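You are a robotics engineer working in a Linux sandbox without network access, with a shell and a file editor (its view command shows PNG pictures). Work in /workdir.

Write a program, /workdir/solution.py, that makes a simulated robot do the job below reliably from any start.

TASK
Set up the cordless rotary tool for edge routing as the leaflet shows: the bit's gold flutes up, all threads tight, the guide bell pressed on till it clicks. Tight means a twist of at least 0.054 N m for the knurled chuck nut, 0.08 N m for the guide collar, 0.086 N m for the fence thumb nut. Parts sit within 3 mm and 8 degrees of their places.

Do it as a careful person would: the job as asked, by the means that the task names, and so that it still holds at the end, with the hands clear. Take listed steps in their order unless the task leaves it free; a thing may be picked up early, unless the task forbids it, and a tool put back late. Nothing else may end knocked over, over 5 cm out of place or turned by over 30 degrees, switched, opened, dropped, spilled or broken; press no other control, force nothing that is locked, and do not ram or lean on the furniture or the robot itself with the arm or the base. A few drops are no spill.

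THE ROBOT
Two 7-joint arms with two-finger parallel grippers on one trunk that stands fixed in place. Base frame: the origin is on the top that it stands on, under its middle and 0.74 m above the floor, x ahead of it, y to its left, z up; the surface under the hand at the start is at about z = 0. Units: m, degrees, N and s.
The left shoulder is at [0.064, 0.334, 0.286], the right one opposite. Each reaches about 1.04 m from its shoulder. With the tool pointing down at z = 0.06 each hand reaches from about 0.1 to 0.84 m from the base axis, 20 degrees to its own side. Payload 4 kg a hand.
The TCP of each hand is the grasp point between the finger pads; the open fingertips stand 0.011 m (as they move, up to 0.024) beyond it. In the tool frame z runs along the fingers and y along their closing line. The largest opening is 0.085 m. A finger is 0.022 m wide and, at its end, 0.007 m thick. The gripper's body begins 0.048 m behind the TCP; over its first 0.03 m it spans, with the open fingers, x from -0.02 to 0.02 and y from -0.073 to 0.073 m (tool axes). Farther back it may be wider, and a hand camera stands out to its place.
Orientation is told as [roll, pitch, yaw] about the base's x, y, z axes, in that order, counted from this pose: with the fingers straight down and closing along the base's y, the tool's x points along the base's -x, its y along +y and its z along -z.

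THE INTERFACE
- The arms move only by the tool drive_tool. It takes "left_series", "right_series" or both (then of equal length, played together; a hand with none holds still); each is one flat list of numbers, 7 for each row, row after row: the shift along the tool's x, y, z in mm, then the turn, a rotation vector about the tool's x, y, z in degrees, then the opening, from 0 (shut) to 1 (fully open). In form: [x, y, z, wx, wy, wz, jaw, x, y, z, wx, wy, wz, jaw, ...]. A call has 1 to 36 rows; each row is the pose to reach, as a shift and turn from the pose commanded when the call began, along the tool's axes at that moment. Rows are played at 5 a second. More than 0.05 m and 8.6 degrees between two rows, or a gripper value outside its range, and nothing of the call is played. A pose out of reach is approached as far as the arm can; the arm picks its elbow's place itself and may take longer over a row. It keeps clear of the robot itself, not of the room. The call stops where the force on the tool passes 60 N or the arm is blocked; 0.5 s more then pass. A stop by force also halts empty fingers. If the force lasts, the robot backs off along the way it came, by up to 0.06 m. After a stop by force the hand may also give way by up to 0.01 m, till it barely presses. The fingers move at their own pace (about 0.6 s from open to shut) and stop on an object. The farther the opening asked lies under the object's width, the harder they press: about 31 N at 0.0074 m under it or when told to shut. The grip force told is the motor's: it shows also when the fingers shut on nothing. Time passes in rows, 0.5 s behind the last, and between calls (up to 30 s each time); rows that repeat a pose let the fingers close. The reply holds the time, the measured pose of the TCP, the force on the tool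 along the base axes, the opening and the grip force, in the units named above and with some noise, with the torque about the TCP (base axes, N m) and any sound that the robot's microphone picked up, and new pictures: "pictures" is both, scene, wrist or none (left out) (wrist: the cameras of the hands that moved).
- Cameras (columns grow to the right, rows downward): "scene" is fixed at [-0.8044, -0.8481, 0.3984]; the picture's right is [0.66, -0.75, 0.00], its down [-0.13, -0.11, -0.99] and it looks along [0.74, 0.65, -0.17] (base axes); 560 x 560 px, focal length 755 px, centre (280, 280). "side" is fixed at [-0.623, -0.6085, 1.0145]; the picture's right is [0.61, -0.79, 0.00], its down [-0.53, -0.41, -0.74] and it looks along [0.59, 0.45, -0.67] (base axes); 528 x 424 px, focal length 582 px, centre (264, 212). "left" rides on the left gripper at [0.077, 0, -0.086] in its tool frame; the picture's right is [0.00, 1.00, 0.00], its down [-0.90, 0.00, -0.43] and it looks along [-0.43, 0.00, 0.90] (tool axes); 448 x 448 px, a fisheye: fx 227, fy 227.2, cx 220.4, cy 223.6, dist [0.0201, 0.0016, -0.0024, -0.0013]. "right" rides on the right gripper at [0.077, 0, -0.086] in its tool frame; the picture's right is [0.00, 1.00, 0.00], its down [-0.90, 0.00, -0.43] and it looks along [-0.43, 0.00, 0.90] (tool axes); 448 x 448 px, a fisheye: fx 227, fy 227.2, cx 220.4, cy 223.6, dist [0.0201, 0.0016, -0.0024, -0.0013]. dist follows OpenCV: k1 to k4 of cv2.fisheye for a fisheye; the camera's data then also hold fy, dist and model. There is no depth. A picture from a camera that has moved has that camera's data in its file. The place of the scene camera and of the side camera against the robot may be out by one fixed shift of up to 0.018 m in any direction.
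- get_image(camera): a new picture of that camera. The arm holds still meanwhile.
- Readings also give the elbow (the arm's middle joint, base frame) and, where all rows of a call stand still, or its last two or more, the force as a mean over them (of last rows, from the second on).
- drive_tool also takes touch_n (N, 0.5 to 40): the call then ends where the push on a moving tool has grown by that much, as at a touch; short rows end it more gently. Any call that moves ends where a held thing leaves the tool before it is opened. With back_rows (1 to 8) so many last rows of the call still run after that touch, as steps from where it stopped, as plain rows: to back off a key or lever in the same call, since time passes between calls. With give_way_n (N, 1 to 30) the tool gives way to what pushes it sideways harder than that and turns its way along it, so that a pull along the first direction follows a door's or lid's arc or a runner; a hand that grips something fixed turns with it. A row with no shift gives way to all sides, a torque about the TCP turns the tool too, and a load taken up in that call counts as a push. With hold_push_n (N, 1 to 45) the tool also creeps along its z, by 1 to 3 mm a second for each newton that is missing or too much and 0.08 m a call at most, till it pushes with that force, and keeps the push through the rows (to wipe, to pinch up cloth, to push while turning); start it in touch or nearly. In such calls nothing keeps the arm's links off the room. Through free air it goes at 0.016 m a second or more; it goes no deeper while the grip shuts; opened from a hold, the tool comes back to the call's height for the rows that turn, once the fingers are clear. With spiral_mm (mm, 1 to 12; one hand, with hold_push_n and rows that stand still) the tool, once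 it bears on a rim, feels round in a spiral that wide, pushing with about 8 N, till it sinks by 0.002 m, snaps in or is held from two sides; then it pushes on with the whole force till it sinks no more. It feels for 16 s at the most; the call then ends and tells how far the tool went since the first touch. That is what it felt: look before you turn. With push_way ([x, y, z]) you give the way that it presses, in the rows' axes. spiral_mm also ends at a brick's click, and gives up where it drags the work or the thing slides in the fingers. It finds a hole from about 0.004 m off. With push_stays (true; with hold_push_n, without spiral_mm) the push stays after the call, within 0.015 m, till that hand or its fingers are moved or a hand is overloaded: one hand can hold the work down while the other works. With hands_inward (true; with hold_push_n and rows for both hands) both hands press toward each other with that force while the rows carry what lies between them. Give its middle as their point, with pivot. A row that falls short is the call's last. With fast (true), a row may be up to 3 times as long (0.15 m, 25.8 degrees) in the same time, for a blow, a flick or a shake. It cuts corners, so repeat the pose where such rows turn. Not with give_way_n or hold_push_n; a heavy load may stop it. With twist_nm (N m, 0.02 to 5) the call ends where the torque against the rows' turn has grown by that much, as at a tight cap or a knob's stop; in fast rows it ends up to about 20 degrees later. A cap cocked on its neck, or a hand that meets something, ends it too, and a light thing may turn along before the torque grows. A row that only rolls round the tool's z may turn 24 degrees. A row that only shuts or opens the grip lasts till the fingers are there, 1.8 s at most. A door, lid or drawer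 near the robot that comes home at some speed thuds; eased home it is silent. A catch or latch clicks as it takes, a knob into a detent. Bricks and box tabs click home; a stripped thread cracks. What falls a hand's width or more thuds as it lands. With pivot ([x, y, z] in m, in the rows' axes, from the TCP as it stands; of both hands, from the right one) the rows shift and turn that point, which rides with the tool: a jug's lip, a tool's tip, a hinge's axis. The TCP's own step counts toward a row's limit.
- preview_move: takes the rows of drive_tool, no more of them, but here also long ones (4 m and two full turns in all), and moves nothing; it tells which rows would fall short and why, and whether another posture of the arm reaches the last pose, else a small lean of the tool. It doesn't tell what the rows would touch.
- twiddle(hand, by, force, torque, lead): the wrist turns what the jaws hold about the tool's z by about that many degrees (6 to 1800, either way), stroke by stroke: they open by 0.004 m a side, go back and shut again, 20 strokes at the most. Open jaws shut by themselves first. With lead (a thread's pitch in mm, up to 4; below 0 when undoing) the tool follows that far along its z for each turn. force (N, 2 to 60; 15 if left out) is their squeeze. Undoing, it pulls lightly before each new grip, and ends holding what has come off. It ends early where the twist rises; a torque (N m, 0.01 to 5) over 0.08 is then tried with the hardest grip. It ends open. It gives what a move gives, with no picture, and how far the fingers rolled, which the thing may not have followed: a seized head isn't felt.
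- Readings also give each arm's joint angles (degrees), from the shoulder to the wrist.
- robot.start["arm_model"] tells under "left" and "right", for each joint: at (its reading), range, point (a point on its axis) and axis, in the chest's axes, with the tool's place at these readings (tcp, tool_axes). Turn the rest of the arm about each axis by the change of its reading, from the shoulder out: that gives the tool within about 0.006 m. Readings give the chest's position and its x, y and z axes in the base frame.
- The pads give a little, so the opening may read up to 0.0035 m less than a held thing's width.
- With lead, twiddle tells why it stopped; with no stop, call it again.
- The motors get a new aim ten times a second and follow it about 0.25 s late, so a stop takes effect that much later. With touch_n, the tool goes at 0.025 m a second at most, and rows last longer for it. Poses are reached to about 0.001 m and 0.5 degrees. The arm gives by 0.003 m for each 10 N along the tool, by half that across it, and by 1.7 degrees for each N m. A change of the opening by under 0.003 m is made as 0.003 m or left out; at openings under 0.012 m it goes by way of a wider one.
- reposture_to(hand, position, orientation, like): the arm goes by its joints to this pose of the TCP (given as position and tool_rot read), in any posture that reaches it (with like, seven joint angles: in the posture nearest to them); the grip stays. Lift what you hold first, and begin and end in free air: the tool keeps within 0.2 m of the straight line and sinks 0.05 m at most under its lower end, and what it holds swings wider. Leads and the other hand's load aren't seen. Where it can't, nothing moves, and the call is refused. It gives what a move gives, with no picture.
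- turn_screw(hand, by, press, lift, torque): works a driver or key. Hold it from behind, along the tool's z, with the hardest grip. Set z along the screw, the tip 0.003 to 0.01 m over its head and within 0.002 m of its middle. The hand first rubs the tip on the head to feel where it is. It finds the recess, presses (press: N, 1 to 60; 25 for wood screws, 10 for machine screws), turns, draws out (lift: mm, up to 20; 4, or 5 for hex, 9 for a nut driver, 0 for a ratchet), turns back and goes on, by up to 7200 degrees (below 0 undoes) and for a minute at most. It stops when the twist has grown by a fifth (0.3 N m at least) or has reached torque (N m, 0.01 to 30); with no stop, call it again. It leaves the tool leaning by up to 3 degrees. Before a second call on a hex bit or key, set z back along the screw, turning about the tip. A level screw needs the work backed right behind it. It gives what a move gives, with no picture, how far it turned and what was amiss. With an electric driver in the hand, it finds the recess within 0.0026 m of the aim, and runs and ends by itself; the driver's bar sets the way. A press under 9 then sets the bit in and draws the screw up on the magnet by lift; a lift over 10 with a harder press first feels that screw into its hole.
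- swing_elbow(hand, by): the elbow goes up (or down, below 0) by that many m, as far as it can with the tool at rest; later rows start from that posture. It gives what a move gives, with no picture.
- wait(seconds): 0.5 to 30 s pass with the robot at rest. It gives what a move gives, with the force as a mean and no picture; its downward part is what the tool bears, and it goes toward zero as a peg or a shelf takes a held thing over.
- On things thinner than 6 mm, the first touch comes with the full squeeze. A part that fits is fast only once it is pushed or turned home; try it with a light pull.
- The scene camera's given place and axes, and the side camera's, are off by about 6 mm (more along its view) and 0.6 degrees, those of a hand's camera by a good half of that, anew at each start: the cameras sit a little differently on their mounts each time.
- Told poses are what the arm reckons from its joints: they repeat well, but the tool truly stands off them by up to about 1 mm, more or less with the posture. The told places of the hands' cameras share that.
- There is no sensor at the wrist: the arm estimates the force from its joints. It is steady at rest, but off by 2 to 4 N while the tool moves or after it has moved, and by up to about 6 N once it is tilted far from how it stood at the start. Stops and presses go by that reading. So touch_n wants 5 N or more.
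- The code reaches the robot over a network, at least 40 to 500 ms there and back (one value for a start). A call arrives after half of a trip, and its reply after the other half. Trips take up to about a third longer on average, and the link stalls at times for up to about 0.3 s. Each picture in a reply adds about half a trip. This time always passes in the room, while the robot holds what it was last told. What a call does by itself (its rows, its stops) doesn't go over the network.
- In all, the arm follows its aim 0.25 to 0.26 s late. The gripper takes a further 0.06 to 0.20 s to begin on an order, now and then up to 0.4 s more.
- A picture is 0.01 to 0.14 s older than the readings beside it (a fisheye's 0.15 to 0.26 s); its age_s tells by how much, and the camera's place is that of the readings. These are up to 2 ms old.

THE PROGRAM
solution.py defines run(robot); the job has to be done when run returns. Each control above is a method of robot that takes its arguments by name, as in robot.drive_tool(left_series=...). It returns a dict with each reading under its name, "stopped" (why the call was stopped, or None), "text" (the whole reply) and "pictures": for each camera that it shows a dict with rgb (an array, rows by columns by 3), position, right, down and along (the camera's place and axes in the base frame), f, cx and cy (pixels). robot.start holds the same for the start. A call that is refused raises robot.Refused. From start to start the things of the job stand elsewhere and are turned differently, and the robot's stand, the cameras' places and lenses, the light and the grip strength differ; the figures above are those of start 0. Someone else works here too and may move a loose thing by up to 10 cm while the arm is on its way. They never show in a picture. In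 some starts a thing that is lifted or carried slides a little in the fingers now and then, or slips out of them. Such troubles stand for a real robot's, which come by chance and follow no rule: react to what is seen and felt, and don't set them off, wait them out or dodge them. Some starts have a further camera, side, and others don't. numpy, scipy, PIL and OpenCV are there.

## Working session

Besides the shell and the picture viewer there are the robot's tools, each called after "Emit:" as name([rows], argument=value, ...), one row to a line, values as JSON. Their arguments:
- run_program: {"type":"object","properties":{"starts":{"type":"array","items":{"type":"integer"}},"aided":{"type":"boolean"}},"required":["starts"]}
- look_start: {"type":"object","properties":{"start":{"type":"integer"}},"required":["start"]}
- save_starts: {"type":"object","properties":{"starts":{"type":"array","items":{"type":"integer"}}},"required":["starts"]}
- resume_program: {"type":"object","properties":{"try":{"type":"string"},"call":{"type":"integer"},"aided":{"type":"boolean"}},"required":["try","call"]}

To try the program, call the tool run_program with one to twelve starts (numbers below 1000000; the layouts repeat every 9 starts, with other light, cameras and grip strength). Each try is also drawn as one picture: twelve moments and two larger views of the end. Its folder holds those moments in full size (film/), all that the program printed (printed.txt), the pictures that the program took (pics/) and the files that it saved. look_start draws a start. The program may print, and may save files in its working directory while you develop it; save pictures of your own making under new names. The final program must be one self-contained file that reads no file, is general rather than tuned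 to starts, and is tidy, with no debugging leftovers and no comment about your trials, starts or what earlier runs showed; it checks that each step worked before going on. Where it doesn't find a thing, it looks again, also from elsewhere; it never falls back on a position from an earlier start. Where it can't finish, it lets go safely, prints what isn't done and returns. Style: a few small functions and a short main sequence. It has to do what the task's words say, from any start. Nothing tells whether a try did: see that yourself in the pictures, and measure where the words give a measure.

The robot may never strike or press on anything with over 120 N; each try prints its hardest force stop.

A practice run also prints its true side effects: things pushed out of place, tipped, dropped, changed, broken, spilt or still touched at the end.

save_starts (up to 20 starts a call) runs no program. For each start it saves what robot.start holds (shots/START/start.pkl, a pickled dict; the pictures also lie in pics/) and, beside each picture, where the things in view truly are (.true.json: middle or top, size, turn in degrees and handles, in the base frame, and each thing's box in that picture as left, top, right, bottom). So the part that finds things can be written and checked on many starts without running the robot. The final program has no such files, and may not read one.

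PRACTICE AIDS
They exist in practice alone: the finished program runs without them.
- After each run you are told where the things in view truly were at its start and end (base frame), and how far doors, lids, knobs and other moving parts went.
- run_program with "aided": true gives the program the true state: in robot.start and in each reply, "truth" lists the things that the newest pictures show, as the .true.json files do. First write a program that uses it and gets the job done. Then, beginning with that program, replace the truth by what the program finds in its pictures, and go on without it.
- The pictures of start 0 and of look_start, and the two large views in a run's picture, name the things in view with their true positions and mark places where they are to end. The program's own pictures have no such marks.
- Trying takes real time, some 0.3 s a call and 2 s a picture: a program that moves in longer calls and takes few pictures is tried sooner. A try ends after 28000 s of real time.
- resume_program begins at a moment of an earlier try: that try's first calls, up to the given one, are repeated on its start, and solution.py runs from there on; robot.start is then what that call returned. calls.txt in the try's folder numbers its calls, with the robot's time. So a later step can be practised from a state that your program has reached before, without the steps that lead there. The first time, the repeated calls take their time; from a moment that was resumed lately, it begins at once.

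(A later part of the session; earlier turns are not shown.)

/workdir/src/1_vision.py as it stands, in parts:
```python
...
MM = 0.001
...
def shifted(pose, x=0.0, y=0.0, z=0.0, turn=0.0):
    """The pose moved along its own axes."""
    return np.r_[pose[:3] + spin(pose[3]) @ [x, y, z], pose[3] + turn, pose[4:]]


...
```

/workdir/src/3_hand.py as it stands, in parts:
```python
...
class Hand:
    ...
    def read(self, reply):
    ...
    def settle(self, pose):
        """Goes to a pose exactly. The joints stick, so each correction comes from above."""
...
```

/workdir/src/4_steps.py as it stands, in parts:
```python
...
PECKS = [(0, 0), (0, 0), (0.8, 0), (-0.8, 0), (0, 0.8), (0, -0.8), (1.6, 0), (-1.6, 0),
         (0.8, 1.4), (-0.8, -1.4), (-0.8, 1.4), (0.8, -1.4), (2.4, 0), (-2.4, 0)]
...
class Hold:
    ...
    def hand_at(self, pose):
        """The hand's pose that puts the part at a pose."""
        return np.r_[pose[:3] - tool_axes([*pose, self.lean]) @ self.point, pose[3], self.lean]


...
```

```bash
cd /workdir && cat src/3_hand.py
```

```text
# ---------------------------------------------------------------- the hands

FULL_OPENING = 0.085
TRAVEL_Z = 0.29        # TCP height at which any held part clears the finished tool
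HOVER_Z = 0.09         # TCP height at which open fingers clear every loose part
TOUCH_N = 8
WRIST_TURN = 152       # how far the heading may go to either side
POINTING_DOWN = np.diag([1.0, -1.0, -1.0])


def with_lean(pose):
    return np.r_[pose, 0][:5]


def tool_axes(pose):
    return spin(*pose[3:]) @ POINTING_DOWN


def backed_off(pose, height):
    """The hand's pose drawn back along its fingers, to that height at least."""
    pose = with_lean(pose)
    back = max(height - pose[2], 0)
    return shifted(pose, x=back * np.tan(np.radians(pose[4])), z=back)


class Hand:
    def __init__(self, robot, side):
        self.robot, self.side = robot, side
        self.sign = 1 if side == "left" else -1
        self.shoulder = (0.064, 0.334 * self.sign)
        self.ahead = -80 * self.sign                   # the heading in the middle of the wrist's range
        self.facing = -90 if side == "left" else 180   # the heading for work on the tool
        self.mount = np.zeros(6)
        self.mount_weight = np.diag(1 / np.array([0.003, 0.003, 0.004, 0.006, 0.006, 0.006]))
        self.hold, self.jaw, self.sounds = None, FULL_OPENING, []
        self.read(robot.start)
        self.resume()

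    def read(self, reply):
        self.text, self.stopped = reply["text"], reply["stopped"]
        self.position = np.array(reply[f"{self.side}_position"])
        turn = Rotation.from_euler("xyz", reply[f"{self.side}_tool_rot"], degrees=True)
        self.axes = turn.as_matrix() @ tool_axes([0, 0, 0, 180])
        self.width = reply[f"{self.side}_grip_width"]
        self.push = reply[f"{self.side}_contact_force"][2]
        self.wrist_turn = reply[f"{self.side}_joint angles"][6]
        self.sounds += re.findall(r"heard: (.*)", self.text)

    def resume(self):
        """Takes the measured pose as the commanded one, as the robot does after a stop."""
        heading, lean = np.degrees([np.arctan2(self.axes[1, 0], self.axes[0, 0]), -np.arcsin(self.axes[2, 0])])
        self.aim = np.r_[self.position, wrapped(heading, self.ahead - self.sign * self.wrist_turn), lean]
        self.aim_axes = self.axes

    def stations(self, start, pose, stride, swing=8):
        goal = with_lean(placed(pose, heading=wrapped(pose[3], self.ahead)))
        count = max(np.linalg.norm(goal[:3] - start[:3]) / stride, np.linalg.norm(goal[3:] - start[3:]) / swing, 1)
        return list(np.linspace(start, goal, int(np.ceil(count)) + 1)[1:])

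    def series(self, stations, jaw):
        rows = [[*self.aim_axes.T @ (station[:3] - self.aim[:3]) / MM,
                 *Rotation.from_matrix(self.aim_axes.T @ tool_axes(station)).as_rotvec(degrees=True),
                 min(jaw / FULL_OPENING, 1)] for station in stations]
        return {f"{self.side}_series": np.ravel(rows).tolist()}

    def play(self, stations, **options):
        """Drives through the stations; False where the robot stopped or fell short."""
        for first in range(0, len(stations), 20):
            chunk = stations[first:first + 20]
            self.read(self.robot.drive_tool(**self.series(chunk, self.jaw), **options))
            if self.stopped or "out of reach" in self.text:
                self.resume()
                return False
            self.aim, self.aim_axes = chunk[-1], tool_axes(chunk[-1])
        return True

    def move(self, pose, stride=0.03):
        """Goes straight to a pose through free air; False where it fell short or was stopped."""
        return self.play(self.stations(self.aim, pose, stride))

    def go(self, pose, stride=0.03):
        if not (self.move(pose, stride) or self.move(pose, stride)):
            raise Unfinished(f"the {self.side} hand could not get to its place")

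    def rise(self, height, stride=0.03):
        if self.aim[2] < height - MM:
            self.go(backed_off(self.aim, height), stride)

    def can_follow(self, path, jaw):
        stations = [self.aim]
        for pose in path:
            stations += self.stations(stations[-1], pose, 0.1, 30)
        reply = self.robot.preview_move(**self.series(stations[1:37], jaw))
        return "row" not in str(reply.get(f"{self.side} hand would fall short"))

    def ceilings(self, pose):
        """Heights for crossing over a place: the lower ones only far out, where the arm is stretched."""
        return (TRAVEL_Z, 0.2, 0.12) if apart(pose, self.shoulder) > 0.56 else (TRAVEL_Z,)

    def routes(self, pose):
        """Ways to a pose: back along the fingers, across, and down along the fingers; the highest first."""
        goal = with_lean(placed(pose, heading=wrapped(pose[3], self.ahead)))
        for leave, arrive in sorted(product(self.ceilings(self.aim), self.ceilings(goal)), key=sum, reverse=True):
            up, down = backed_off(self.aim, leave), backed_off(goal, arrive)
            between = [placed((up + down) / 2, z=max(up[2], down[2]))] if leave != arrive else []
            yield [up, *between, down, goal]

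    def follow(self, route):
        for pose in route:
            if np.abs((pose - self.aim) / [MM, MM, MM, 1, 1]).max() > 0.5:
                self.go(pose)

    def travel(self, pose):
        routes = list(self.routes(pose))
        self.follow(next((route for route in routes if self.can_follow(route, self.jaw)), routes[0]))

    def grip(self, opening):
        self.jaw = opening
        self.play([self.aim] * 2)

    def settle(self, pose):
        """Goes to a pose exactly. The joints stick, so each correction comes from above."""
        self.go(pose, stride=0.015)
        aim = self.aim.copy()
        for _ in range(4):
            miss = pose[:2] - self.position[:2]
            if np.linalg.norm(miss) < 0.35 * MM:
                return
            aim[:2] += miss * (0.5 if np.linalg.norm(miss) < MM else 1)
            if not self.play([shifted(aim, z=rise) for rise in (3 * MM, 1.5 * MM, 0)]):
                raise Unfinished(f"the {self.side} hand met something")

    def lower(self, distance):
        """Sinks by distance at the most, until a touch that is felt twice: sticking joints can feel like one."""
        bottom, axes = shifted(self.aim, z=-distance), self.aim_axes
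        while True:
            before = self.position[2]
            if self.play(self.stations(self.aim, bottom, 1.5 * MM), touch_n=TOUCH_N):
                return
            self.aim, self.aim_axes = placed(bottom, z=self.position[2]), axes
            if self.position[2] > before - 0.7 * MM:
                return

    def twiddle(self, by, torque, lead):
        """Screws the held part on; returns the degrees rolled and whether the torque was reached."""
        self.read(self.robot.twiddle(hand=self.side, by=by, force=15, torque=torque, lead=lead))
        self.resume()
        self.jaw = self.width
        rolled = re.search(r"fingers rolled: (-?[\d.]+)", self.text)
        return float(rolled[1]) if rolled else 0.0, "rose to the torque" in self.text

    def reposture(self, x, y, heading, like):
        position = [x, self.sign * y, 0.42]
        self.read(self.robot.reposture_to(hand=self.side, position=position,
                                          orientation=[0, 0, wrapped(heading + 180)], like=like))
        self.resume()

    def make_ready(self):
        """Takes the elbow-up posture in front of the robot."""
        self.reposture(0.23, 0.16, -130 * self.sign, [45, -18, 0, 92, 0, 105, 85])

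    def park(self):
        """Stretches out to the side, clear of the other arm's work."""
        self.reposture(0.06, 0.57, 0, [-90, -18, 0, 92, 0, 105, 90])
        self.go([0.06, self.sign * 0.75, 0.42, 0])

    def look(self):
        self.read(self.robot.wait(seconds=0.5))
        return View(self.robot.get_image(camera=self.side)["pictures"][self.side], self.mount)

    def triangulate(self, part, sightings, guess, slack):
        """A part's pose from (view, pose) sightings, its height being known to slack. Also refines the mount."""
        marks = circle(25, count=4) if part.turns else circle(0, count=1)
        seen = [(view, view.project(laid(marks, pose)[0])) for view, pose in sightings]
        start = np.r_[self.mount, placed(sightings[-1][1], z=guess[2])]
        unit = np.r_[[MM] * 9, 1]
        blur = 0.25 * len(marks) ** 0.5 * part.vague

        def errors(x):
            mount, pose = np.split(start + x * unit, [6])
            pixels = [view.remount(mount).project(laid(marks, pose)[0]) - shown for view, shown in seen]
            return np.r_[np.ravel(pixels) / blur, self.mount_weight @ (mount - self.mount),
                         (pose[2] - guess[2]) / slack, x[9] / 30]

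        fit = least_squares(errors, np.zeros(10))
        if np.abs(fit.fun).max() > 5:
            raise Unfinished(f"the views of the {part.name} disagree")
        spread = np.linalg.inv(fit.jac.T @ fit.jac)[:6, :6] * MM ** 2
        self.mount, pose = np.split(start + fit.x * unit, [6])
        self.mount_weight = np.linalg.cholesky(np.linalg.inv(spread)).T
        return pose
```

```bash
cd /workdir && cat src/4_steps.py
```

```text
# ---------------------------------------------------------------- finding and measuring

SURVEYS = {  # pairs of hand poses from which the top is searched, the likeliest first
    "right": [[(0.19, 0.06, TRAVEL_Z, 180), (0.19, 0.18, TRAVEL_Z, 180)],
              [(0.18, 0.10, TRAVEL_Z, 90), (0.08, 0.10, TRAVEL_Z, 120)],
              [(0.20, -0.04, TRAVEL_Z, 200), (0.20, 0.04, TRAVEL_Z, 130)]],
    "left": [[(0.09, -0.13, TRAVEL_Z, -90), (0.20, -0.13, TRAVEL_Z, -90)],
             [(0.08, -0.15, TRAVEL_Z, -170), (0.16, -0.20, TRAVEL_Z, -170)],
             [(0.22, -0.22, TRAVEL_Z, -60), (0.26, -0.27, TRAVEL_Z, -90)]]}


def survey(hand, stations):
    hand.travel(stations[0])
    views = [hand.look()]
    for station in stations[1:]:
        hand.move(station)
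        views.append(hand.look())
    return views


def search(hand, part, surveys, levels, heading, turn=180):
    """A part's rough pose, standing on one of the levels, and the views that showed it."""
    for stations in surveys:
        views = survey(hand, stations)
        x, y, _ = np.mean([view.position for view in views], axis=0)
        finds = [spot(views, part, np.r_[x, y, level + part.height, heading], 0.24, turn) for level in levels]
        pose, score = max(finds, key=lambda find: find[1])
        if score >= part.least:
            return pose, views
    raise Unfinished(f"the {part.name} is nowhere to be seen")


def measure(hand, part, guess, stations, reach=8 * MM, slack=0.7 * MM):
    """A part's exact pose, from close looks at it."""
    views = []
    for station in stations:
        hand.go(station)
        views.append(hand.look())
    if part is BIT:
        pose = cross_flutes(views, guess)
    else:
        sightings = [(view, sight(view, part, guess, reach)) for view in views]
        sightings = [sighting for sighting in sightings if sighting[1] is not None]
        pose = hand.triangulate(part, sightings, guess, slack) if len(sightings) >= min(2, len(views)) else None
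    if pose is None:
        raise Unfinished(f"the {part.name} is not where it should be")
    return pose


def calibrate(hand, part, guess, height):
    """Measures a round face on the tool from five sides, which also shows how the camera sits."""
    above = placed(guess, height, hand.facing)
    stations = [shifted(above, y=0.06 * hand.sign, z=0.05)] + [shifted(above, turn=turn) for turn in (-45, 0, 45)]
    stations.append(shifted(above, z=0.06))
    hand.travel(stations[0])
    return measure(hand, part, guess, stations, reach=14 * MM, slack=0.3 * MM)


def inspect(hand, part, guess, slack=2 * MM):
    """The pose of a part on the tool, which must be close to its place."""
    above = placed(guess, max(guess[2] + 0.035, 0.23), hand.facing)
    hand.rise(above[2])
    hand.grip(FULL_OPENING)
    for turns in ((-35, 35), (15, -50)):
        try:
            pose = measure(hand, part, guess, [shifted(above, turn=turn) for turn in turns], reach=4 * MM, slack=slack)
        except Unfinished:
            continue
        if np.linalg.norm(pose[:3] - guess[:3]) < 2.5 * MM and abs(pose[3] - guess[3]) < 6:
            return pose
    raise Unfinished(f"the {part.name} does not sit in its place")


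# ---------------------------------------------------------------- keeping clear

FINGER_WIDTH = 22 * MM
FINGER_LENGTH = 24 * MM   # from the TCP to the shut fingertips
HAND_BULK = np.array([    # spheres [x, y, z, radius] round the hand behind its fingers, in the tool's axes
    (0, -48, -58, 26), (0, 48, -58, 26), (75, 0, -95, 24), (50, -25, -165, 26), (50, 25, -165, 26),
    (0, 0, -105, 42), (0, 0, -150, 46), (0, 0, -195, 46), (0, 0, -240, 46), (0, 0, -285, 46)]) * MM


class Bench:
    """The fixtures, and rounded boxes round all that the hands must stay clear of."""

    def __init__(self, shaft, rack, leaflet):
        self.shaft, self.rack = shaft, rack
        self.boxes = []
        foot, origin = placed(shaft, z=0), np.zeros(4)
        self.add(foot, (0, 0, 23), (43, 43, 23))                  # the stand
        self.add(foot, (0, 0, 120), (0, 0, 60), 25)               # the tool
        self.add(leaflet, (100, 0, 150), (100, 212, 150), 3, LEAFLET.tilt)
        self.add(origin, (550, 0, 500), (100, 1000, 500))         # the window
        self.add(origin, (0, 0, 15), (0, 0, 15), 52)              # the trunk's foot, its plate and its pole
        self.add(origin, (30, 0, 75), (40, 32, 18))
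        self.add(origin, (0, 0, 250), (0, 0, 150), 22)
        for side in (-1, 1):                                      # the arms' feet
            self.add(origin, (60, 332 * side, 150), (0, 0, 150), 52)

    def add(self, pose, middle, half_size, rounding=0, tilt=0):
        axes = spin(pose[3], tilt)
        self.boxes.append((pose[:3] + axes @ middle * MM, axes, np.multiply(half_size, MM), rounding * MM))

    def distance(self, points):
        return np.min([np.linalg.norm(np.maximum(np.abs((points - middle) @ axes) - half_size, 0), axis=-1) - rounding
                       for middle, axes, half_size, rounding in self.boxes], axis=0)

    def clearance(self, path, jaw):
        fingers = [(0, side * (jaw / 2 + aside), z, 0.012)
                   for side in (-1, 1) for aside, z in ((0, 0.012), (0.01, -0.02))]
        hand = np.vstack([HAND_BULK, fingers])
        poses = np.vstack([np.linspace(a, b, 8) for a, b in zip(path, path[1:])])
        centres = np.array([pose[:3] + hand[:, :3] @ tool_axes(pose).T for pose in poses])
        return (self.distance(centres) - hand[:, 3]).min()

    def approach(self, hand, path, grip, jaw):
        """A clear route to the start of a path that ends over a grip pose, or None."""
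        descent = [path[-1], grip]
        if self.clearance(descent, jaw) > 4 * MM:
            for route in hand.routes(path[0]):
                if self.clearance(route[-2:] + path, hand.jaw) > 4 * MM and hand.can_follow(route + path + [grip], jaw):
                    return route
        return None


def grip_pose(part, pose, heading, lean):
    """Where the hand stands to grip a part. When it leans, the lower corners of the fingertips reach down as far."""
    edge = np.copysign(FINGER_WIDTH / 2, lean)
    spot_held = placed(shifted(pose, x=part.ahead, z=part.reach - FINGER_LENGTH), heading=heading)
    corner = shifted(spot_held, x=edge * np.cos(np.radians(2 * lean)))
    return np.r_[corner[:3] - tool_axes([*corner, lean]) @ [edge, 0, FINGER_LENGTH], heading, lean]


def grip_choices(hand, bench, part, pose, clutter):
    """The poses in which a part can be gripped: upright before leaning, and the freest first."""
    pads = (part.width / 2 + np.arange(5, 15, 3) * MM) * [[-1], [1]]

    def cost(grip):
        room = bench.clearance([backed_off(grip, 0.12), grip], part.width + 0.01)
        return (4 * clutter.under(placed(pose, heading=grip[3]), np.arange(-12, 13, 4) * MM, pads.ravel())
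                + clutter.under(grip, np.arange(50, 101, 10) * MM, np.arange(-40, 41, 10) * MM)
                + 60 * max(0.03 - room, 0) + abs(grip[3] - hand.facing) / 180)

    for leans in ((0,), (15, -15), (25, -25), (35, -35)):
        turns = range(0, 360, 15) if not part.turns else (0, 90, 180, 270) if part is FENCE and leans[0] else (0,)
        headings = [wrapped(pose[3] + turn, hand.ahead) for turn in turns]
        headings = [heading for heading in headings
                    if abs(heading - hand.ahead) <= WRIST_TURN and (part.turns or abs(heading - hand.facing) <= 135)]
        yield from sorted((grip_pose(part, pose, *way) for way in product(headings, leans)), key=cost)[:8]


def plan_grip(hand, bench, part, pose, clutter):
    """The pose for gripping a part, the poses from which the hand looks at it first, and the route there."""
    for grip in grip_choices(hand, bench, part, pose, clutter):
        hover = backed_off(grip, max(HOVER_Z, grip[2] + 0.035))
        for turns in [(0,)] if grip[4] else [(-35, 35), (60, 0), (-60, 0), (0,)]:
            looks = [shifted(hover, turn=turn) for turn in turns]
            if all(abs(look[3] - hand.ahead) <= WRIST_TURN for look in looks):
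                route = bench.approach(hand, [*looks, hover], grip, part.width + 0.01)
                if route:
                    return grip, looks, route
    raise Unfinished(f"the {part.name} stands where the hand cannot get at it")


# ---------------------------------------------------------------- picking up and putting in

PECKS = [(0, 0), (0, 0), (0.8, 0), (-0.8, 0), (0, 0.8), (0, -0.8), (1.6, 0), (-1.6, 0),
         (0.8, 1.4), (-0.8, -1.4), (-0.8, 1.4), (0.8, -1.4), (2.4, 0), (-2.4, 0)]


@dataclass
class Hold:
    """A part in the hand."""
    part: Part
    origin: np.ndarray    # where it stood, with the hand's heading
    point: np.ndarray     # the middle of its top face, in the tool's axes
    lean: float

    def hand_at(self, pose):
        """The hand's pose that puts the part at a pose."""
        return np.r_[pose[:3] - tool_axes([*pose, self.lean]) @ self.point, pose[3], self.lean]


def held_pose(hand):
    return np.r_[hand.position + hand.axes @ hand.hold.point, hand.aim[3]]


def fits_grip(hand, part):
    return 0.75 * part.width - 1.5 * MM < hand.width < part.width + 2.5 * MM


def shows_at(view, part, pose):
    """Whether a part is still at a pose. One view does not tell it for the bit."""
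    if part is BIT:
        return True
    seen = sight(view, part, pose, 4 * MM)
    return seen is not None and apart(seen, pose) < 3.5 * MM


def check_hold(hand):
    part = hand.hold.part
    view = hand.look()
    if hand.width < 0.4 * part.width:
        hand.hold = None
        raise Unfinished(f"the {part.name} slipped out of the fingers")
    if not (fits_grip(hand, part) and shows_at(view, part, held_pose(hand))):
        raise Unfinished(f"the {part.name} has slid in the fingers")


def close_on(hand, part, grip):
    """Shuts the fingers at a grip pose and returns the width that they hold."""
    hand.grip(part.width + 0.01)
    hand.settle(grip)
    hand.grip(0)
    return hand.width


def take(hand, part, pose, heading, lean):
    """Closes the fingers on a part that the hand hovers over."""
    grip = grip_pose(part, pose, heading, lean)
    hand.go(backed_off(grip, hand.aim[2]))
    hand.grip(part.width + 0.01)
    hand.go(backed_off(grip, pose[2] + 0.033))
    if not shows_at(hand.look(), part, pose):
        raise Unfinished(f"the {part.name} has been moved")
    if not hand.play(hand.stations(hand.aim, grip, 2.5 * MM), touch_n=10) and hand.position[2] > grip[2] + 2 * MM:
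        raise Unfinished(f"something is in the way beside the {part.name}")
    width = close_on(hand, part, grip)
    if part is COLLET:  # its short head holds best by two flats, where the grip is narrowest
        if close_on(hand, part, grip_pose(part, pose, heading + 22.5, lean)) > width:
            close_on(hand, part, grip)
    if not fits_grip(hand, part):
        hand.grip(part.width + 0.01)
        raise Unfinished(f"the fingers missed the {part.name}")
    point = hand.axes.T @ (pose[:3] - hand.position) * [1, 0, 1]
    hand.hold = Hold(part, placed(pose, heading=hand.aim[3]), point, lean)


def carry(hand, bench, above):
    """Carries the held part low across the top, and lifts it only beside the tool."""
    over = np.r_[above[:3], hand.aim[3:]]
    for low in np.linspace(placed(over, z=hand.aim[2]), hand.aim, 25):
        route = [low, placed(low, z=above[2]), over, above]
        if (apart(low, bench.shaft) > 0.08 + hand.hold.part.width
                and bench.clearance([hand.aim, *route[:2]], hand.width) > 8 * MM and hand.can_follow(route, hand.jaw)):
            return hand.follow(route)
    hand.travel(above)


def seat(hand, bench, goal, entry):
    """Lowers the held part from entry above its goal until it rests there, feeling round where it catches."""
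    hold = hand.hold
    unseen_slide = 16 * MM if hold.part is BIT else 0
    height = entry + unseen_slide + 4 * MM
    carry(hand, bench, hold.hand_at(shifted(goal, z=height + 0.012)))
    check_hold(hand)
    for x, y in PECKS:
        hand.settle(hold.hand_at(shifted(goal, x * MM, y * MM, height)))
        hand.lower(height + 4 * MM)
        short = held_pose(hand)[2] - goal[2]
        if short < max(1.8 * MM, 0.3 * min(entry, 0.02), unseen_slide):
            return
        height = short + 3 * MM
        hand.go(shifted(hand.aim, z=3 * MM))
    raise Unfinished(f"the {hold.part.name} will not go in")


def let_go(hand):
    hand.grip(hand.width + 0.01)
    hand.hold = None


def put_back(hand):
    """Sets the held part down where it stood, however it hangs in the fingers."""
    above = hand.hold.hand_at(shifted(hand.hold.origin, z=0.03))
    if apart(above, hand.aim) > 5 * MM:
        hand.travel(above)
    hand.settle(above)
    hand.lower(0.034)
    let_go(hand)


def free_place(hand, bench, clutter):
    """A bare place with room all round for an upright hand, to which the held part has a straight, clear way."""
    hold = hand.hold
    patch = np.linspace(-1, 1, 11) * (hold.part.width / 2 + 0.022)
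    steps = np.arange(-0.2, 0.21, 0.02)
    places = [placed(hold.origin + [x, y, 0, 0], z=hold.part.height) for x in steps for y in steps]
    places = [place for place in places if 0.29 < apart(place, hand.shoulder) < 0.68
              and bench.distance(place[:3] + [0, 0, 0.05]) > 0.08]

    def cost(place):
        on_the_way = [clutter.under(point, patch, patch) for point in np.linspace(hold.origin, place, 12)]
        return 10 * on_the_way[-1] + apart(place, hold.origin) * (1 + 50 * np.mean(on_the_way))

    for place in sorted(places, key=cost)[:30]:
        path = [hand.aim, hold.hand_at(place)]
        if bench.clearance(path, hand.width + 0.01) > 2 * MM and hand.can_follow(path[1:], hand.jaw):
            return place
    raise Unfinished(f"there is no room to set the {hold.part.name} down")


def move_into_open(hand, bench, clutter):
    """Takes a part that the leaning hand holds only by a corner to a free place, just above the top."""
    place = free_place(hand, bench, clutter)
    hand.go(shifted(hand.aim, z=5 * MM))
    hand.go(placed(hand.hold.hand_at(place), z=hand.aim[2]), stride=0.015)
    hand.lower(held_pose(hand)[2] - place[2] + 3 * MM)
    let_go(hand)


def pick(hand, bench, part, attempt):
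    """Finds a part and lifts it with the hand upright. One in a tight corner is first moved into the open."""
    surveys, levels = SURVEYS[hand.side], [0.0]
    if part in (COLLET, BIT, CHUCK_NUT):
        over = placed(bench.rack, 0.13)
        surveys = [[placed(shifted(over, x=x), heading=hand.facing) for x in (0.045, -0.025)]] + surveys
        levels = {COLLET: [RACK.height + MM, 0.0], BIT: [RACK.height], CHUCK_NUT: [RACK.height, 0.0]}[part]
    surveys = surveys[attempt // 2:] + surveys[:attempt // 2]
    for _ in range(2):
        hand.rise(0.12)
        hand.grip(FULL_OPENING)
        guess, views = search(hand, part, surveys, levels, hand.facing)
        clutter = Clutter(views, guess)
        grip, looks, route = plan_grip(hand, bench, part, guess, clutter)
        hand.follow(route)
        pose = measure(hand, part, guess, looks)
        take(hand, part, pose, grip[3] + part.turns * wrapped(pose[3] - guess[3]), grip[4])
        if not grip[4]:
            hand.go(shifted(hand.aim, z=0.03), stride=0.005)
            return check_hold(hand)
        move_into_open(hand, bench, clutter)
    raise Unfinished(f"the {part.name} cannot be taken upright")


def bring(hand, bench, part, goal, entry):
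    """Fetches a part, seats it at its goal and lets go."""
    for attempt in range(6):
        try:
            pick(hand, bench, part, attempt)
            seat(hand, bench, goal if part.turns else placed(goal, heading=hand.facing), entry)
            return let_go(hand)
        except Unfinished as trouble:
            print(f"Trying again: {trouble}.")
            if hand.hold:
                put_back(hand)
    raise Unfinished(f"the {part.name} could not be put in its place")


# ---------------------------------------------------------------- the steps

def find_tool(hand):
    """Finds the tool in its stand and the rack of small parts."""
    surveys = [[(0.19, -0.08, TRAVEL_Z, 180), (0.19, 0.05, TRAVEL_Z, 180)]] + SURVEYS[hand.side]
    stand, _ = search(hand, STAND, surveys, [0.0], -90, turn=45)
    rack, views = search(hand, RACK, SURVEYS[hand.side], [0.0], stand[3], turn=90)
    leaflet, _ = spot(views, LEAFLET, np.r_[rack[0] + 0.06, rack[1], 0, 0], 0.1, turn=15)
    shaft = calibrate(hand, SHAFT, placed(stand, z=SHAFT.height), SHAFT.height + 0.03)
    return Bench(shaft, rack, leaflet)


def drop_in(hand, bench, part, goal, entry, shown=None):
    """Sets a part in its place, lets go, and returns its pose there."""
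    bring(hand, bench, part, goal, entry)
    return inspect(hand, shown or part, goal)


def screw_on(hand, bench, part, goal, entry, travel, lead, torque, shown=None):
    """Sets a part on its thread and screws it down by travel to its goal, until a second try finds it tight too."""
    bring(hand, bench, part, shifted(goal, z=travel), entry)
    turned = 0
    for _ in range(8):
        hand.go(placed(goal, goal[2] + part.reach + max(travel - turned / 360 * lead * MM, 0), hand.aim[3]))
        rolled, tight = hand.twiddle(720, torque, lead)
        if tight and rolled < 15:
            return inspect(hand, shown or part, goal)
        turned += rolled
    raise Unfinished(f"the {part.name} does not come tight")


def press_on_bell(hand, bench, goal):
    """Sets the bell on the collar and presses its ring down with both fingertips until it clicks."""
    hand.sounds.clear()
    bring(hand, bench, BELL, shifted(goal, z=MM), 0.06)
    hand.rise(goal[2] + 0.03)
    hand.grip(0.041)
    hand.settle(shifted(goal, z=0.028))
    for _ in range(20):
        if re.search("snap|click", " ".join(hand.sounds)):
            bench.add(goal, (14, 0, 5), (43, 30, 20))
            return inspect(hand, BELL, goal)
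        if hand.push > 52:
            break
        hand.move(shifted(hand.aim, z=-2 * MM))
    raise Unfinished("the bell does not click")


def take_places(left, right):
    """Draws both hands back from the window, parks the left arm and readies the right."""
    left.move(np.r_[left.aim[0], 0.16, 0.42, left.aim[3]])
    right.move(np.r_[0.25, right.aim[1], 0.45, right.aim[3]])
    left.go([0.23, 0.16, 0.42, -130])
    left.make_ready()
    left.park()
    right.go(np.r_[0.25, right.aim[1], 0.45, right.aim[3]])
    right.make_ready()


def change_arms(left, right):
    right.rise(0.35)
    right.go([0.23, -0.16, 0.42, 130])
    right.park()
    left.go([0.06, 0.57, 0.42, 0])
    left.make_ready()


def assemble(left, right):
    """Does the leaflet's steps; yields each one's name before it begins."""
    yield "finding the tool"
    take_places(left, right)
    bench = find_tool(right)
    shaft = bench.shaft
    yield "collet"
    collet = drop_in(right, bench, COLLET, shifted(shaft, z=8 * MM), entry=12 * MM)
    yield "bit"
    tip = drop_in(right, bench, BIT, placed(collet, shaft[2] + 45 * MM), entry=21 * MM)
    yield "chuck nut"
    nut = screw_on(right, bench, CHUCK_NUT, placed((tip + shaft) / 2, shaft[2] + 13 * MM), entry=52 * MM,
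                   travel=2.2 * MM, lead=0.8, torque=0.1, shown=CHUCK_TOP)
    yield "guide collar"
    screw_on(right, bench, COLLAR, placed(nut, shaft[2] + 7.5 * MM), entry=67 * MM,
             travel=3.5 * MM, lead=2, torque=0.15)
    yield "guide bell"
    change_arms(left, right)
    nut = calibrate(left, CHUCK_TOP, placed(nut, shaft[2] + 13 * MM), shaft[2] + 0.065)
    bell = press_on_bell(left, bench, shifted(nut, z=26.5 * MM))
    yield "fence"
    drop_in(left, bench, FENCE, shifted(bell, x=32 * MM, z=10 * MM), entry=19 * MM, shown=FENCE_TOP)
    for name, y in (("first thumb nut", 20 * MM), ("second thumb nut", -20 * MM)):
        yield name
        screw_on(left, bench, THUMB_NUT, shifted(bell, 45 * MM, y, 24 * MM), entry=6 * MM,
                 travel=3.6 * MM, lead=0.7, torque=0.15)


def withdraw(hand):
    """Sets down what the hand may still hold, and lifts it clear."""
    try:
        if hand.hold:
            put_back(hand)
        hand.rise(0.35)
    except (Unfinished, hand.robot.Refused) as trouble:
        print(f"The {hand.side} hand stays where it is: {trouble}.")


def run(robot):
    left, right = Hand(robot, "left"), Hand(robot, "right")
    step = None
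    try:
        for step in assemble(left, right):
            print(f"Step: {step}")
        print("Done: the tool is set up for edge routing.")
    except (Unfinished, robot.Refused) as trouble:
        print(f"Not done: {step}, and the steps after it ({trouble}).")
    for hand in (left, right):
        withdraw(hand)
```

```bash
cd /workdir && cat dev/build.sh dev/log.py dev/off.py dev/sum.py; ls dev; ls runs | tail -30
```

```text
#!/bin/bash
cd /workdir; cat src/[0-9]_*.py > solution.py; for f in "$@"; do cat $f >> solution.py; done; python3 -c "import ast;ast.parse(open('solution.py').read())"


import pickle as _pk, time as _time
import builtins as _b
_LOG=open('log.txt','a',buffering=1)
def print(*a,**k):
    _b.print(*a,file=_LOG)
    if a and str(a[0]).startswith(('Done','Not done')): _b.print(*a)
np.set_printoptions(precision=2,suppress=True,linewidth=260)
def _mm(p): return None if p is None else np.array(p,float)*([1e3]*3+[1]*(len(p)-3))
_N=[0]; _TRUTH={}; _HANDS=[]; _BENCH=[None]
class _Robot:
    def __init__(s,r): s._r=r; s.start=r.start; s.Refused=r.Refused
    def __getattr__(s,n):
        f=getattr(s._r,n)
        def g(**k):
            _N[0]+=1; r=f(**k)
            if n=='get_image': _note(r)
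            if n=='preview_move': s.preview=r['text']
            return r
        return g
def _note(r):
    tr=r.get('truth')
    if not tr: return
    if isinstance(tr,dict): tr=tr.get('things',tr)
    held=[h for h in _HANDS if h.hold]
    for t in tr:
        c=np.array(t['centre']); key=t['name']; old=_TRUTH.setdefault(key,[])
        if held and held[0].hold.part.name in key and np.linalg.norm(c-held[0].position)<0.07:
            h=held[0]; print('    TRUE in hand',key,h.axes.T@(c-h.position)*1e3,'tilt',t['tilt'],'yaw',t['yaw']-h.aim[3],'w',h.width)
        elif not any(np.linalg.norm(c-o)<0.0012 for o in old):
            if old and not ('thumb' in key and len(old)==1): print('    TRUE moved',key,c*1e3,'yaw',t['yaw'],'tilt',t['tilt'])
            old.append(c)
_read=Hand.read
def _r(self,reply):
    _read(self,reply); self.reply=reply; self.q=reply[self.side+'_joint angles']; self.force=reply[self.side+'_contact_force']
    if self not in _HANDS: _HANDS.append(self)
    x=[l for l in reply['text'].split('\n') if l and not l.startswith(('left_','right_','chest','t:','left joints','right joints','truth'))]
    if x and hasattr(self,'aim'): print('    ! #%d t=%.0f'%(_N[0],reply['t']),self.side[0],_mm(self.position),self.force,'w',self.width,' | '.join(x).replace('the force on the tool changed by as much as was asked; the commanded pose now lies on the row\'s line, as far along as the tool got','touch')[:230])
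Hand.read=_r
def _wrap(owner,name,show):
    f=getattr(owner,name) if not isinstance(owner,dict) else owner[name]
    def g(*a,**k):
        r=f(*a,**k); show(r,*a,**k); return r
    if isinstance(owner,dict): owner[name]=g
    else: setattr(owner,name,g)
G=globals()
_wrap(G,'spot',lambda r,v,p,g,reach,turn=0:print('    spot #%d'%_N[0],p.name,len(v),_mm(r[0]),'%.2f'%r[1]))
_wrap(G,'cross_flutes',lambda r,v,g:print('    flutes',_mm(r),'guess',_mm(g)))
_wrap(Hand,'triangulate',lambda r,h,p,s,g,sl:print('  tri',p.name,_mm(r),'guess',_mm(g),'mount',h.mount[:3]*1e3,np.degrees(h.mount[3:]),'each',*[_mm(x[1]) for x in s[:2]]))
_wrap(Hand,'settle',lambda r,h,pose:print('  settle #%d'%_N[0],_mm(pose),'miss',(h.position-pose[:3])*1e3,'q',np.round(h.q).astype(int)))
_wrap(Hand,'lower',lambda r,h,d:print('  lower',_mm(h.position),h.force,'top',_mm(held_pose(h)) if h.hold else ''))
_wrap(Hand,'move',lambda r,h,pose,*a,**k:r or print('  SHORT',_mm(pose),_mm(h.position),h.q))
_wrap(Hand,'can_follow',lambda r,h,path,jaw:r or print('    cannot follow',_mm(path[-1]),'z',[round(p[2],2) for p in path[:4]],h.robot.preview[28:130]))
_wrap(G,'plan_grip',lambda r,h,b,p,*a:print('  plan',p.name,_mm(r[0]),[float(l[3]) for l in r[1]]))
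_wrap(G,'free_place',lambda r,*a:print('  free place',_mm(r)))
_wrap(G,'shows_at',lambda r,v,p,pose:print('  shows #%d'%_N[0],p.name,r,_mm(pose),[h.width for h in _HANDS]))
_wrap(Hand,'twiddle',lambda r,h,*a:print('    q',np.round(h.q).astype(int)))
_wrap(G,'find_tool',lambda r,h:_BENCH.__setitem__(0,r))
_wrap(Hand,'grip',lambda r,h,o:o or print('  shut',h.width))
def _save(name,*objs):
    _pk.dump([{k:v for k,v in o.__dict__.items() if k not in('robot','reply')} if isinstance(o,(Hand,Bench)) else o for o in objs],open(name+'.state','wb'))
def _load(f,*objs):
    s=_pk.load(open(f,'rb'))
    for h,d in zip(objs,s): h.__dict__.update(d)
    return s[len(objs):]
_as=assemble
def assemble(l,r):
    for s in _as(l,r):
        print('== #%d t'%_N[0],max(l.reply['t'],r.reply['t']),'real',round(_time.time()-_T0))
        if _BENCH[0]: _save('s%d'%_N[0],l,r,_BENCH[0])
        yield s
_T0=_time.time()
_run=run
def run(robot):
    _run(_Robot(robot))
import sys,json,glob,re,pickle,numpy as np,cv2
sys.path.insert(0,'/workdir')
from solution import *
np.set_printoptions(precision=2,suppress=True,linewidth=220)
def mm(p): return None if p is None else np.array(p,float)*([1e3]*3+[1]*(len(p)-3))
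def pic(f):
    d=json.load(open(f[:-4]+'.json')); d['rgb']=cv2.imread(f)[:,:,::-1].copy(); return d
def view(f,mount=np.zeros(6)): return View(pic(f),mount)
import sys,glob,re
for d in sorted(glob.glob('runs/%s_start*'%sys.argv[1]),key=lambda d:int(d.split('start')[1])):
    print('===',d, 'layout',int(d.split('start')[1])%9)
    for l in open(d+'/log.txt'):
        if re.search(r"Trying|Not done|thud|crack|ELBOW|SHORT|blocked|stays where|free place|Traceback|force passed",l) or ('left the tool' in l and ' w 0.04' not in l): print('  ',l.strip()[:int(sys.argv[2]) if len(sys.argv)>2 else 170])
a.png
b.png
ba.py
base.py
build.sh
cam.py
exp.py
fit.py
lay.py
lib.py
log.py
m_left.png
m_right.png
m_scene.png
mont.py
off.py
ring.py
sharp.py
sum.py
t1.py
t2.py
t3.py
view.py
023_start20
023_start21
023_start25
023_start27
023_start28
023_start29
023_start30
023_start32
023_start33
023_start34
023_start35
023_start36
024_start20
025_start20
026_start21
027_start21
028_start20
028_start21
028_start22
028_start24
028_start25
028_start35
028_start37
028_start38
028_start39
028_start40
028_start41
028_start42
029_start40
030_start40
```

View /workdir/start0/pics/000_side.png

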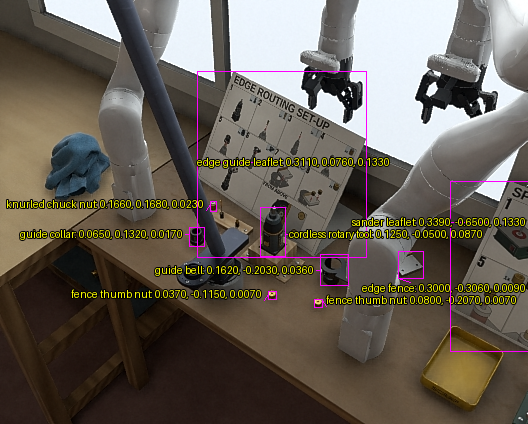

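```bash
cd /workdir && cp -r src src_v3 && python3 - <<'E'
import re
p='src/4_steps.py'; s=open(p).read()
s=s.replace('''PECKS = [(0, 0), (0, 0), (0.8, 0), (-0.8, 0), (0, 0.8), (0, -0.8), (1.6, 0), (-1.6, 0),
         (0.8, 1.4), (-0.8, -1.4), (-0.8, 1.4), (0.8, -1.4), (2.4, 0), (-2.4, 0)]
''','''PECKS = [0.33 * MM * count ** 0.5 * np.array([np.cos(2.4 * count), np.sin(2.4 * count)]) for count in range(32)]
''')
s=s.replace('''    for x, y in PECKS:
        hand.settle(hold.hand_at(shifted(goal, x * MM, y * MM, height)))''','''    for x, y in np.multiply(PECKS, 1 + hold.part.width / 0.04):
        hand.settle(hold.hand_at(shifted(goal, x, y, height)))''')
open(p,'w').write(s)
E
cat dev/exp.py | head -40; grep -h "TRUE moved" runs/02[38]_start*/log.txt runs/017*/log.txt 2>/dev/null | awk '{ if ($NF>20) print }' | head -30; cat shots/0/pics/*left.true.json 2>/dev/null | head -50; ls shots | head -30
```

```text
def run(robot):
    robot=_Robot(robot)
    left, right = Hand(robot, "left"), Hand(robot, "right")
    h=right
    import traceback
    def tr(i):
        r=robot._r.get_image(camera=h.side); t=r['truth']; t=t.get('things',t) if isinstance(t,dict) else t
        t=[t for t in t if 'bit' in t['name']]
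        if t: t=t[0]; print('EV',i,h.reply['t'],_mm(h.position),h.width,h.axes.T@(t['centre']-h.position)*1e3,t['tilt'],wrapped(t['yaw']-h.aim[3]),h.reply['right_grasp_force'])
    try:
        h.grip(JAW)
        h.go(shifted(h.aim,z=0.03),0.005); tr(0)
        h.go(placed(h.aim,z=ZZ)); tr(1)
        for s in h.stations(h.aim,np.array([.125,0,ZZ,180]),0.03):
            h.move(s); tr(2)
            if h.width<0.001: break
    except Exception: print(traceback.format_exc())
JAW,ZZ=0,0.29
    TRUE moved guide bell [ 208. -252.   26.] yaw -85.0 tilt 78
    TRUE moved guide bell [ 179. -247.   26.] yaw -69.0 tilt 52
    TRUE moved fluted trimming bit [142.  76.  11.] yaw 168.0 tilt 97
{"time_s": 0.0, "things": [{"name": "collet", "centre": [0.155, 0.08, 0.023], "size": [0.007, 0.007, 0.02], "yaw": -90.0, "tilt": 0, "foot_top_z": [0.013, 0.033], "box": [290, 28, 299, 36]}, {"name": "fluted trimming bit", "centre": [0.155, 0.13, 0.041], "size": [0.003, 0.003, 0.058], "yaw": -90.0, "tilt": 0, "foot_top_z": [0.012, 0.07], "box": [320, 24, 345, 45]}, {"name": "edge fence", "centre": [0.3, -0.306, 0.009], "size": [0.048, 0.058, 0.017], "yaw": -117.0, "tilt": 0, "foot_top_z": [0.0, 0.017], "box": [46, 114, 80, 162]}, {"name": "knurled chuck nut", "centre": [0.166, 0.168, 0.023], "size": [0.015, 0.015, 0.022], "yaw": -89.0, "tilt": 0, "foot_top_z": [0.012, 0.034], "box": [337, 42, 357, 61]}, {"name": "guide collar", "centre": [0.065, 0.132, 0.017], "size": [0.033, 0.034, 0.033], "yaw": -57.0, "tilt": 0, "foot_top_z": [0.0, 0.033], "box": [300, -23, 344, 13]}, {"name": "guide bell", "centre": [0.162, -0.203, 0.036], "size": [0.085, 0.058, 0.072], "yaw": -87.0, "tilt": 0, "foot_top_z": [0.0, 0.072], "box": [51, 14, 140, 77]}, {"name": "fence thumb nut", "centre": [0.037, -0.115, 0.007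], "size": [0.016, 0.016, 0.014], "yaw": -107.0, "tilt": 0, "foot_top_z": [0.0, 0.014], "box": [154, -30, 170, -18]}, {"name": "fence thumb nut", "centre": [0.08, -0.207, 0.007], "size": [0.016, 0.016, 0.014], "yaw": -65.0, "tilt": 0, "foot_top_z": [0.0, 0.014], "box": [97, -1, 116, 15]}, {"name": "edge guide leaflet", "centre": [0.311, 0.076, 0.133], "size": [0.42, 0.193, 0.265], "yaw": -97.0, "tilt": 0, "foot_top_z": [0.0, 0.265], "box": [31, 83, 481, 280]}, {"name": "cordless rotary tool", "centre": [0.125, -0.05, 0.087], "size": [0.046, 0.046, 0.161], "yaw": -90.0, "tilt": 0, "foot_top_z": [0.006, 0.167], "box": [166, -39, 219, 20]}, {"name": "sander leaflet", "centre": [0.339, -0.65, 0.133], "size": [0.42, 0.193, 0.265], "yaw": -90.0, "tilt": 0, "foot_top_z": [0.0, 0.265], "box": [-42, 112, 44, 216]}]}0
1
10
11
12
13
14
15
16
17
2
3
4
5
6
7
8
9
```

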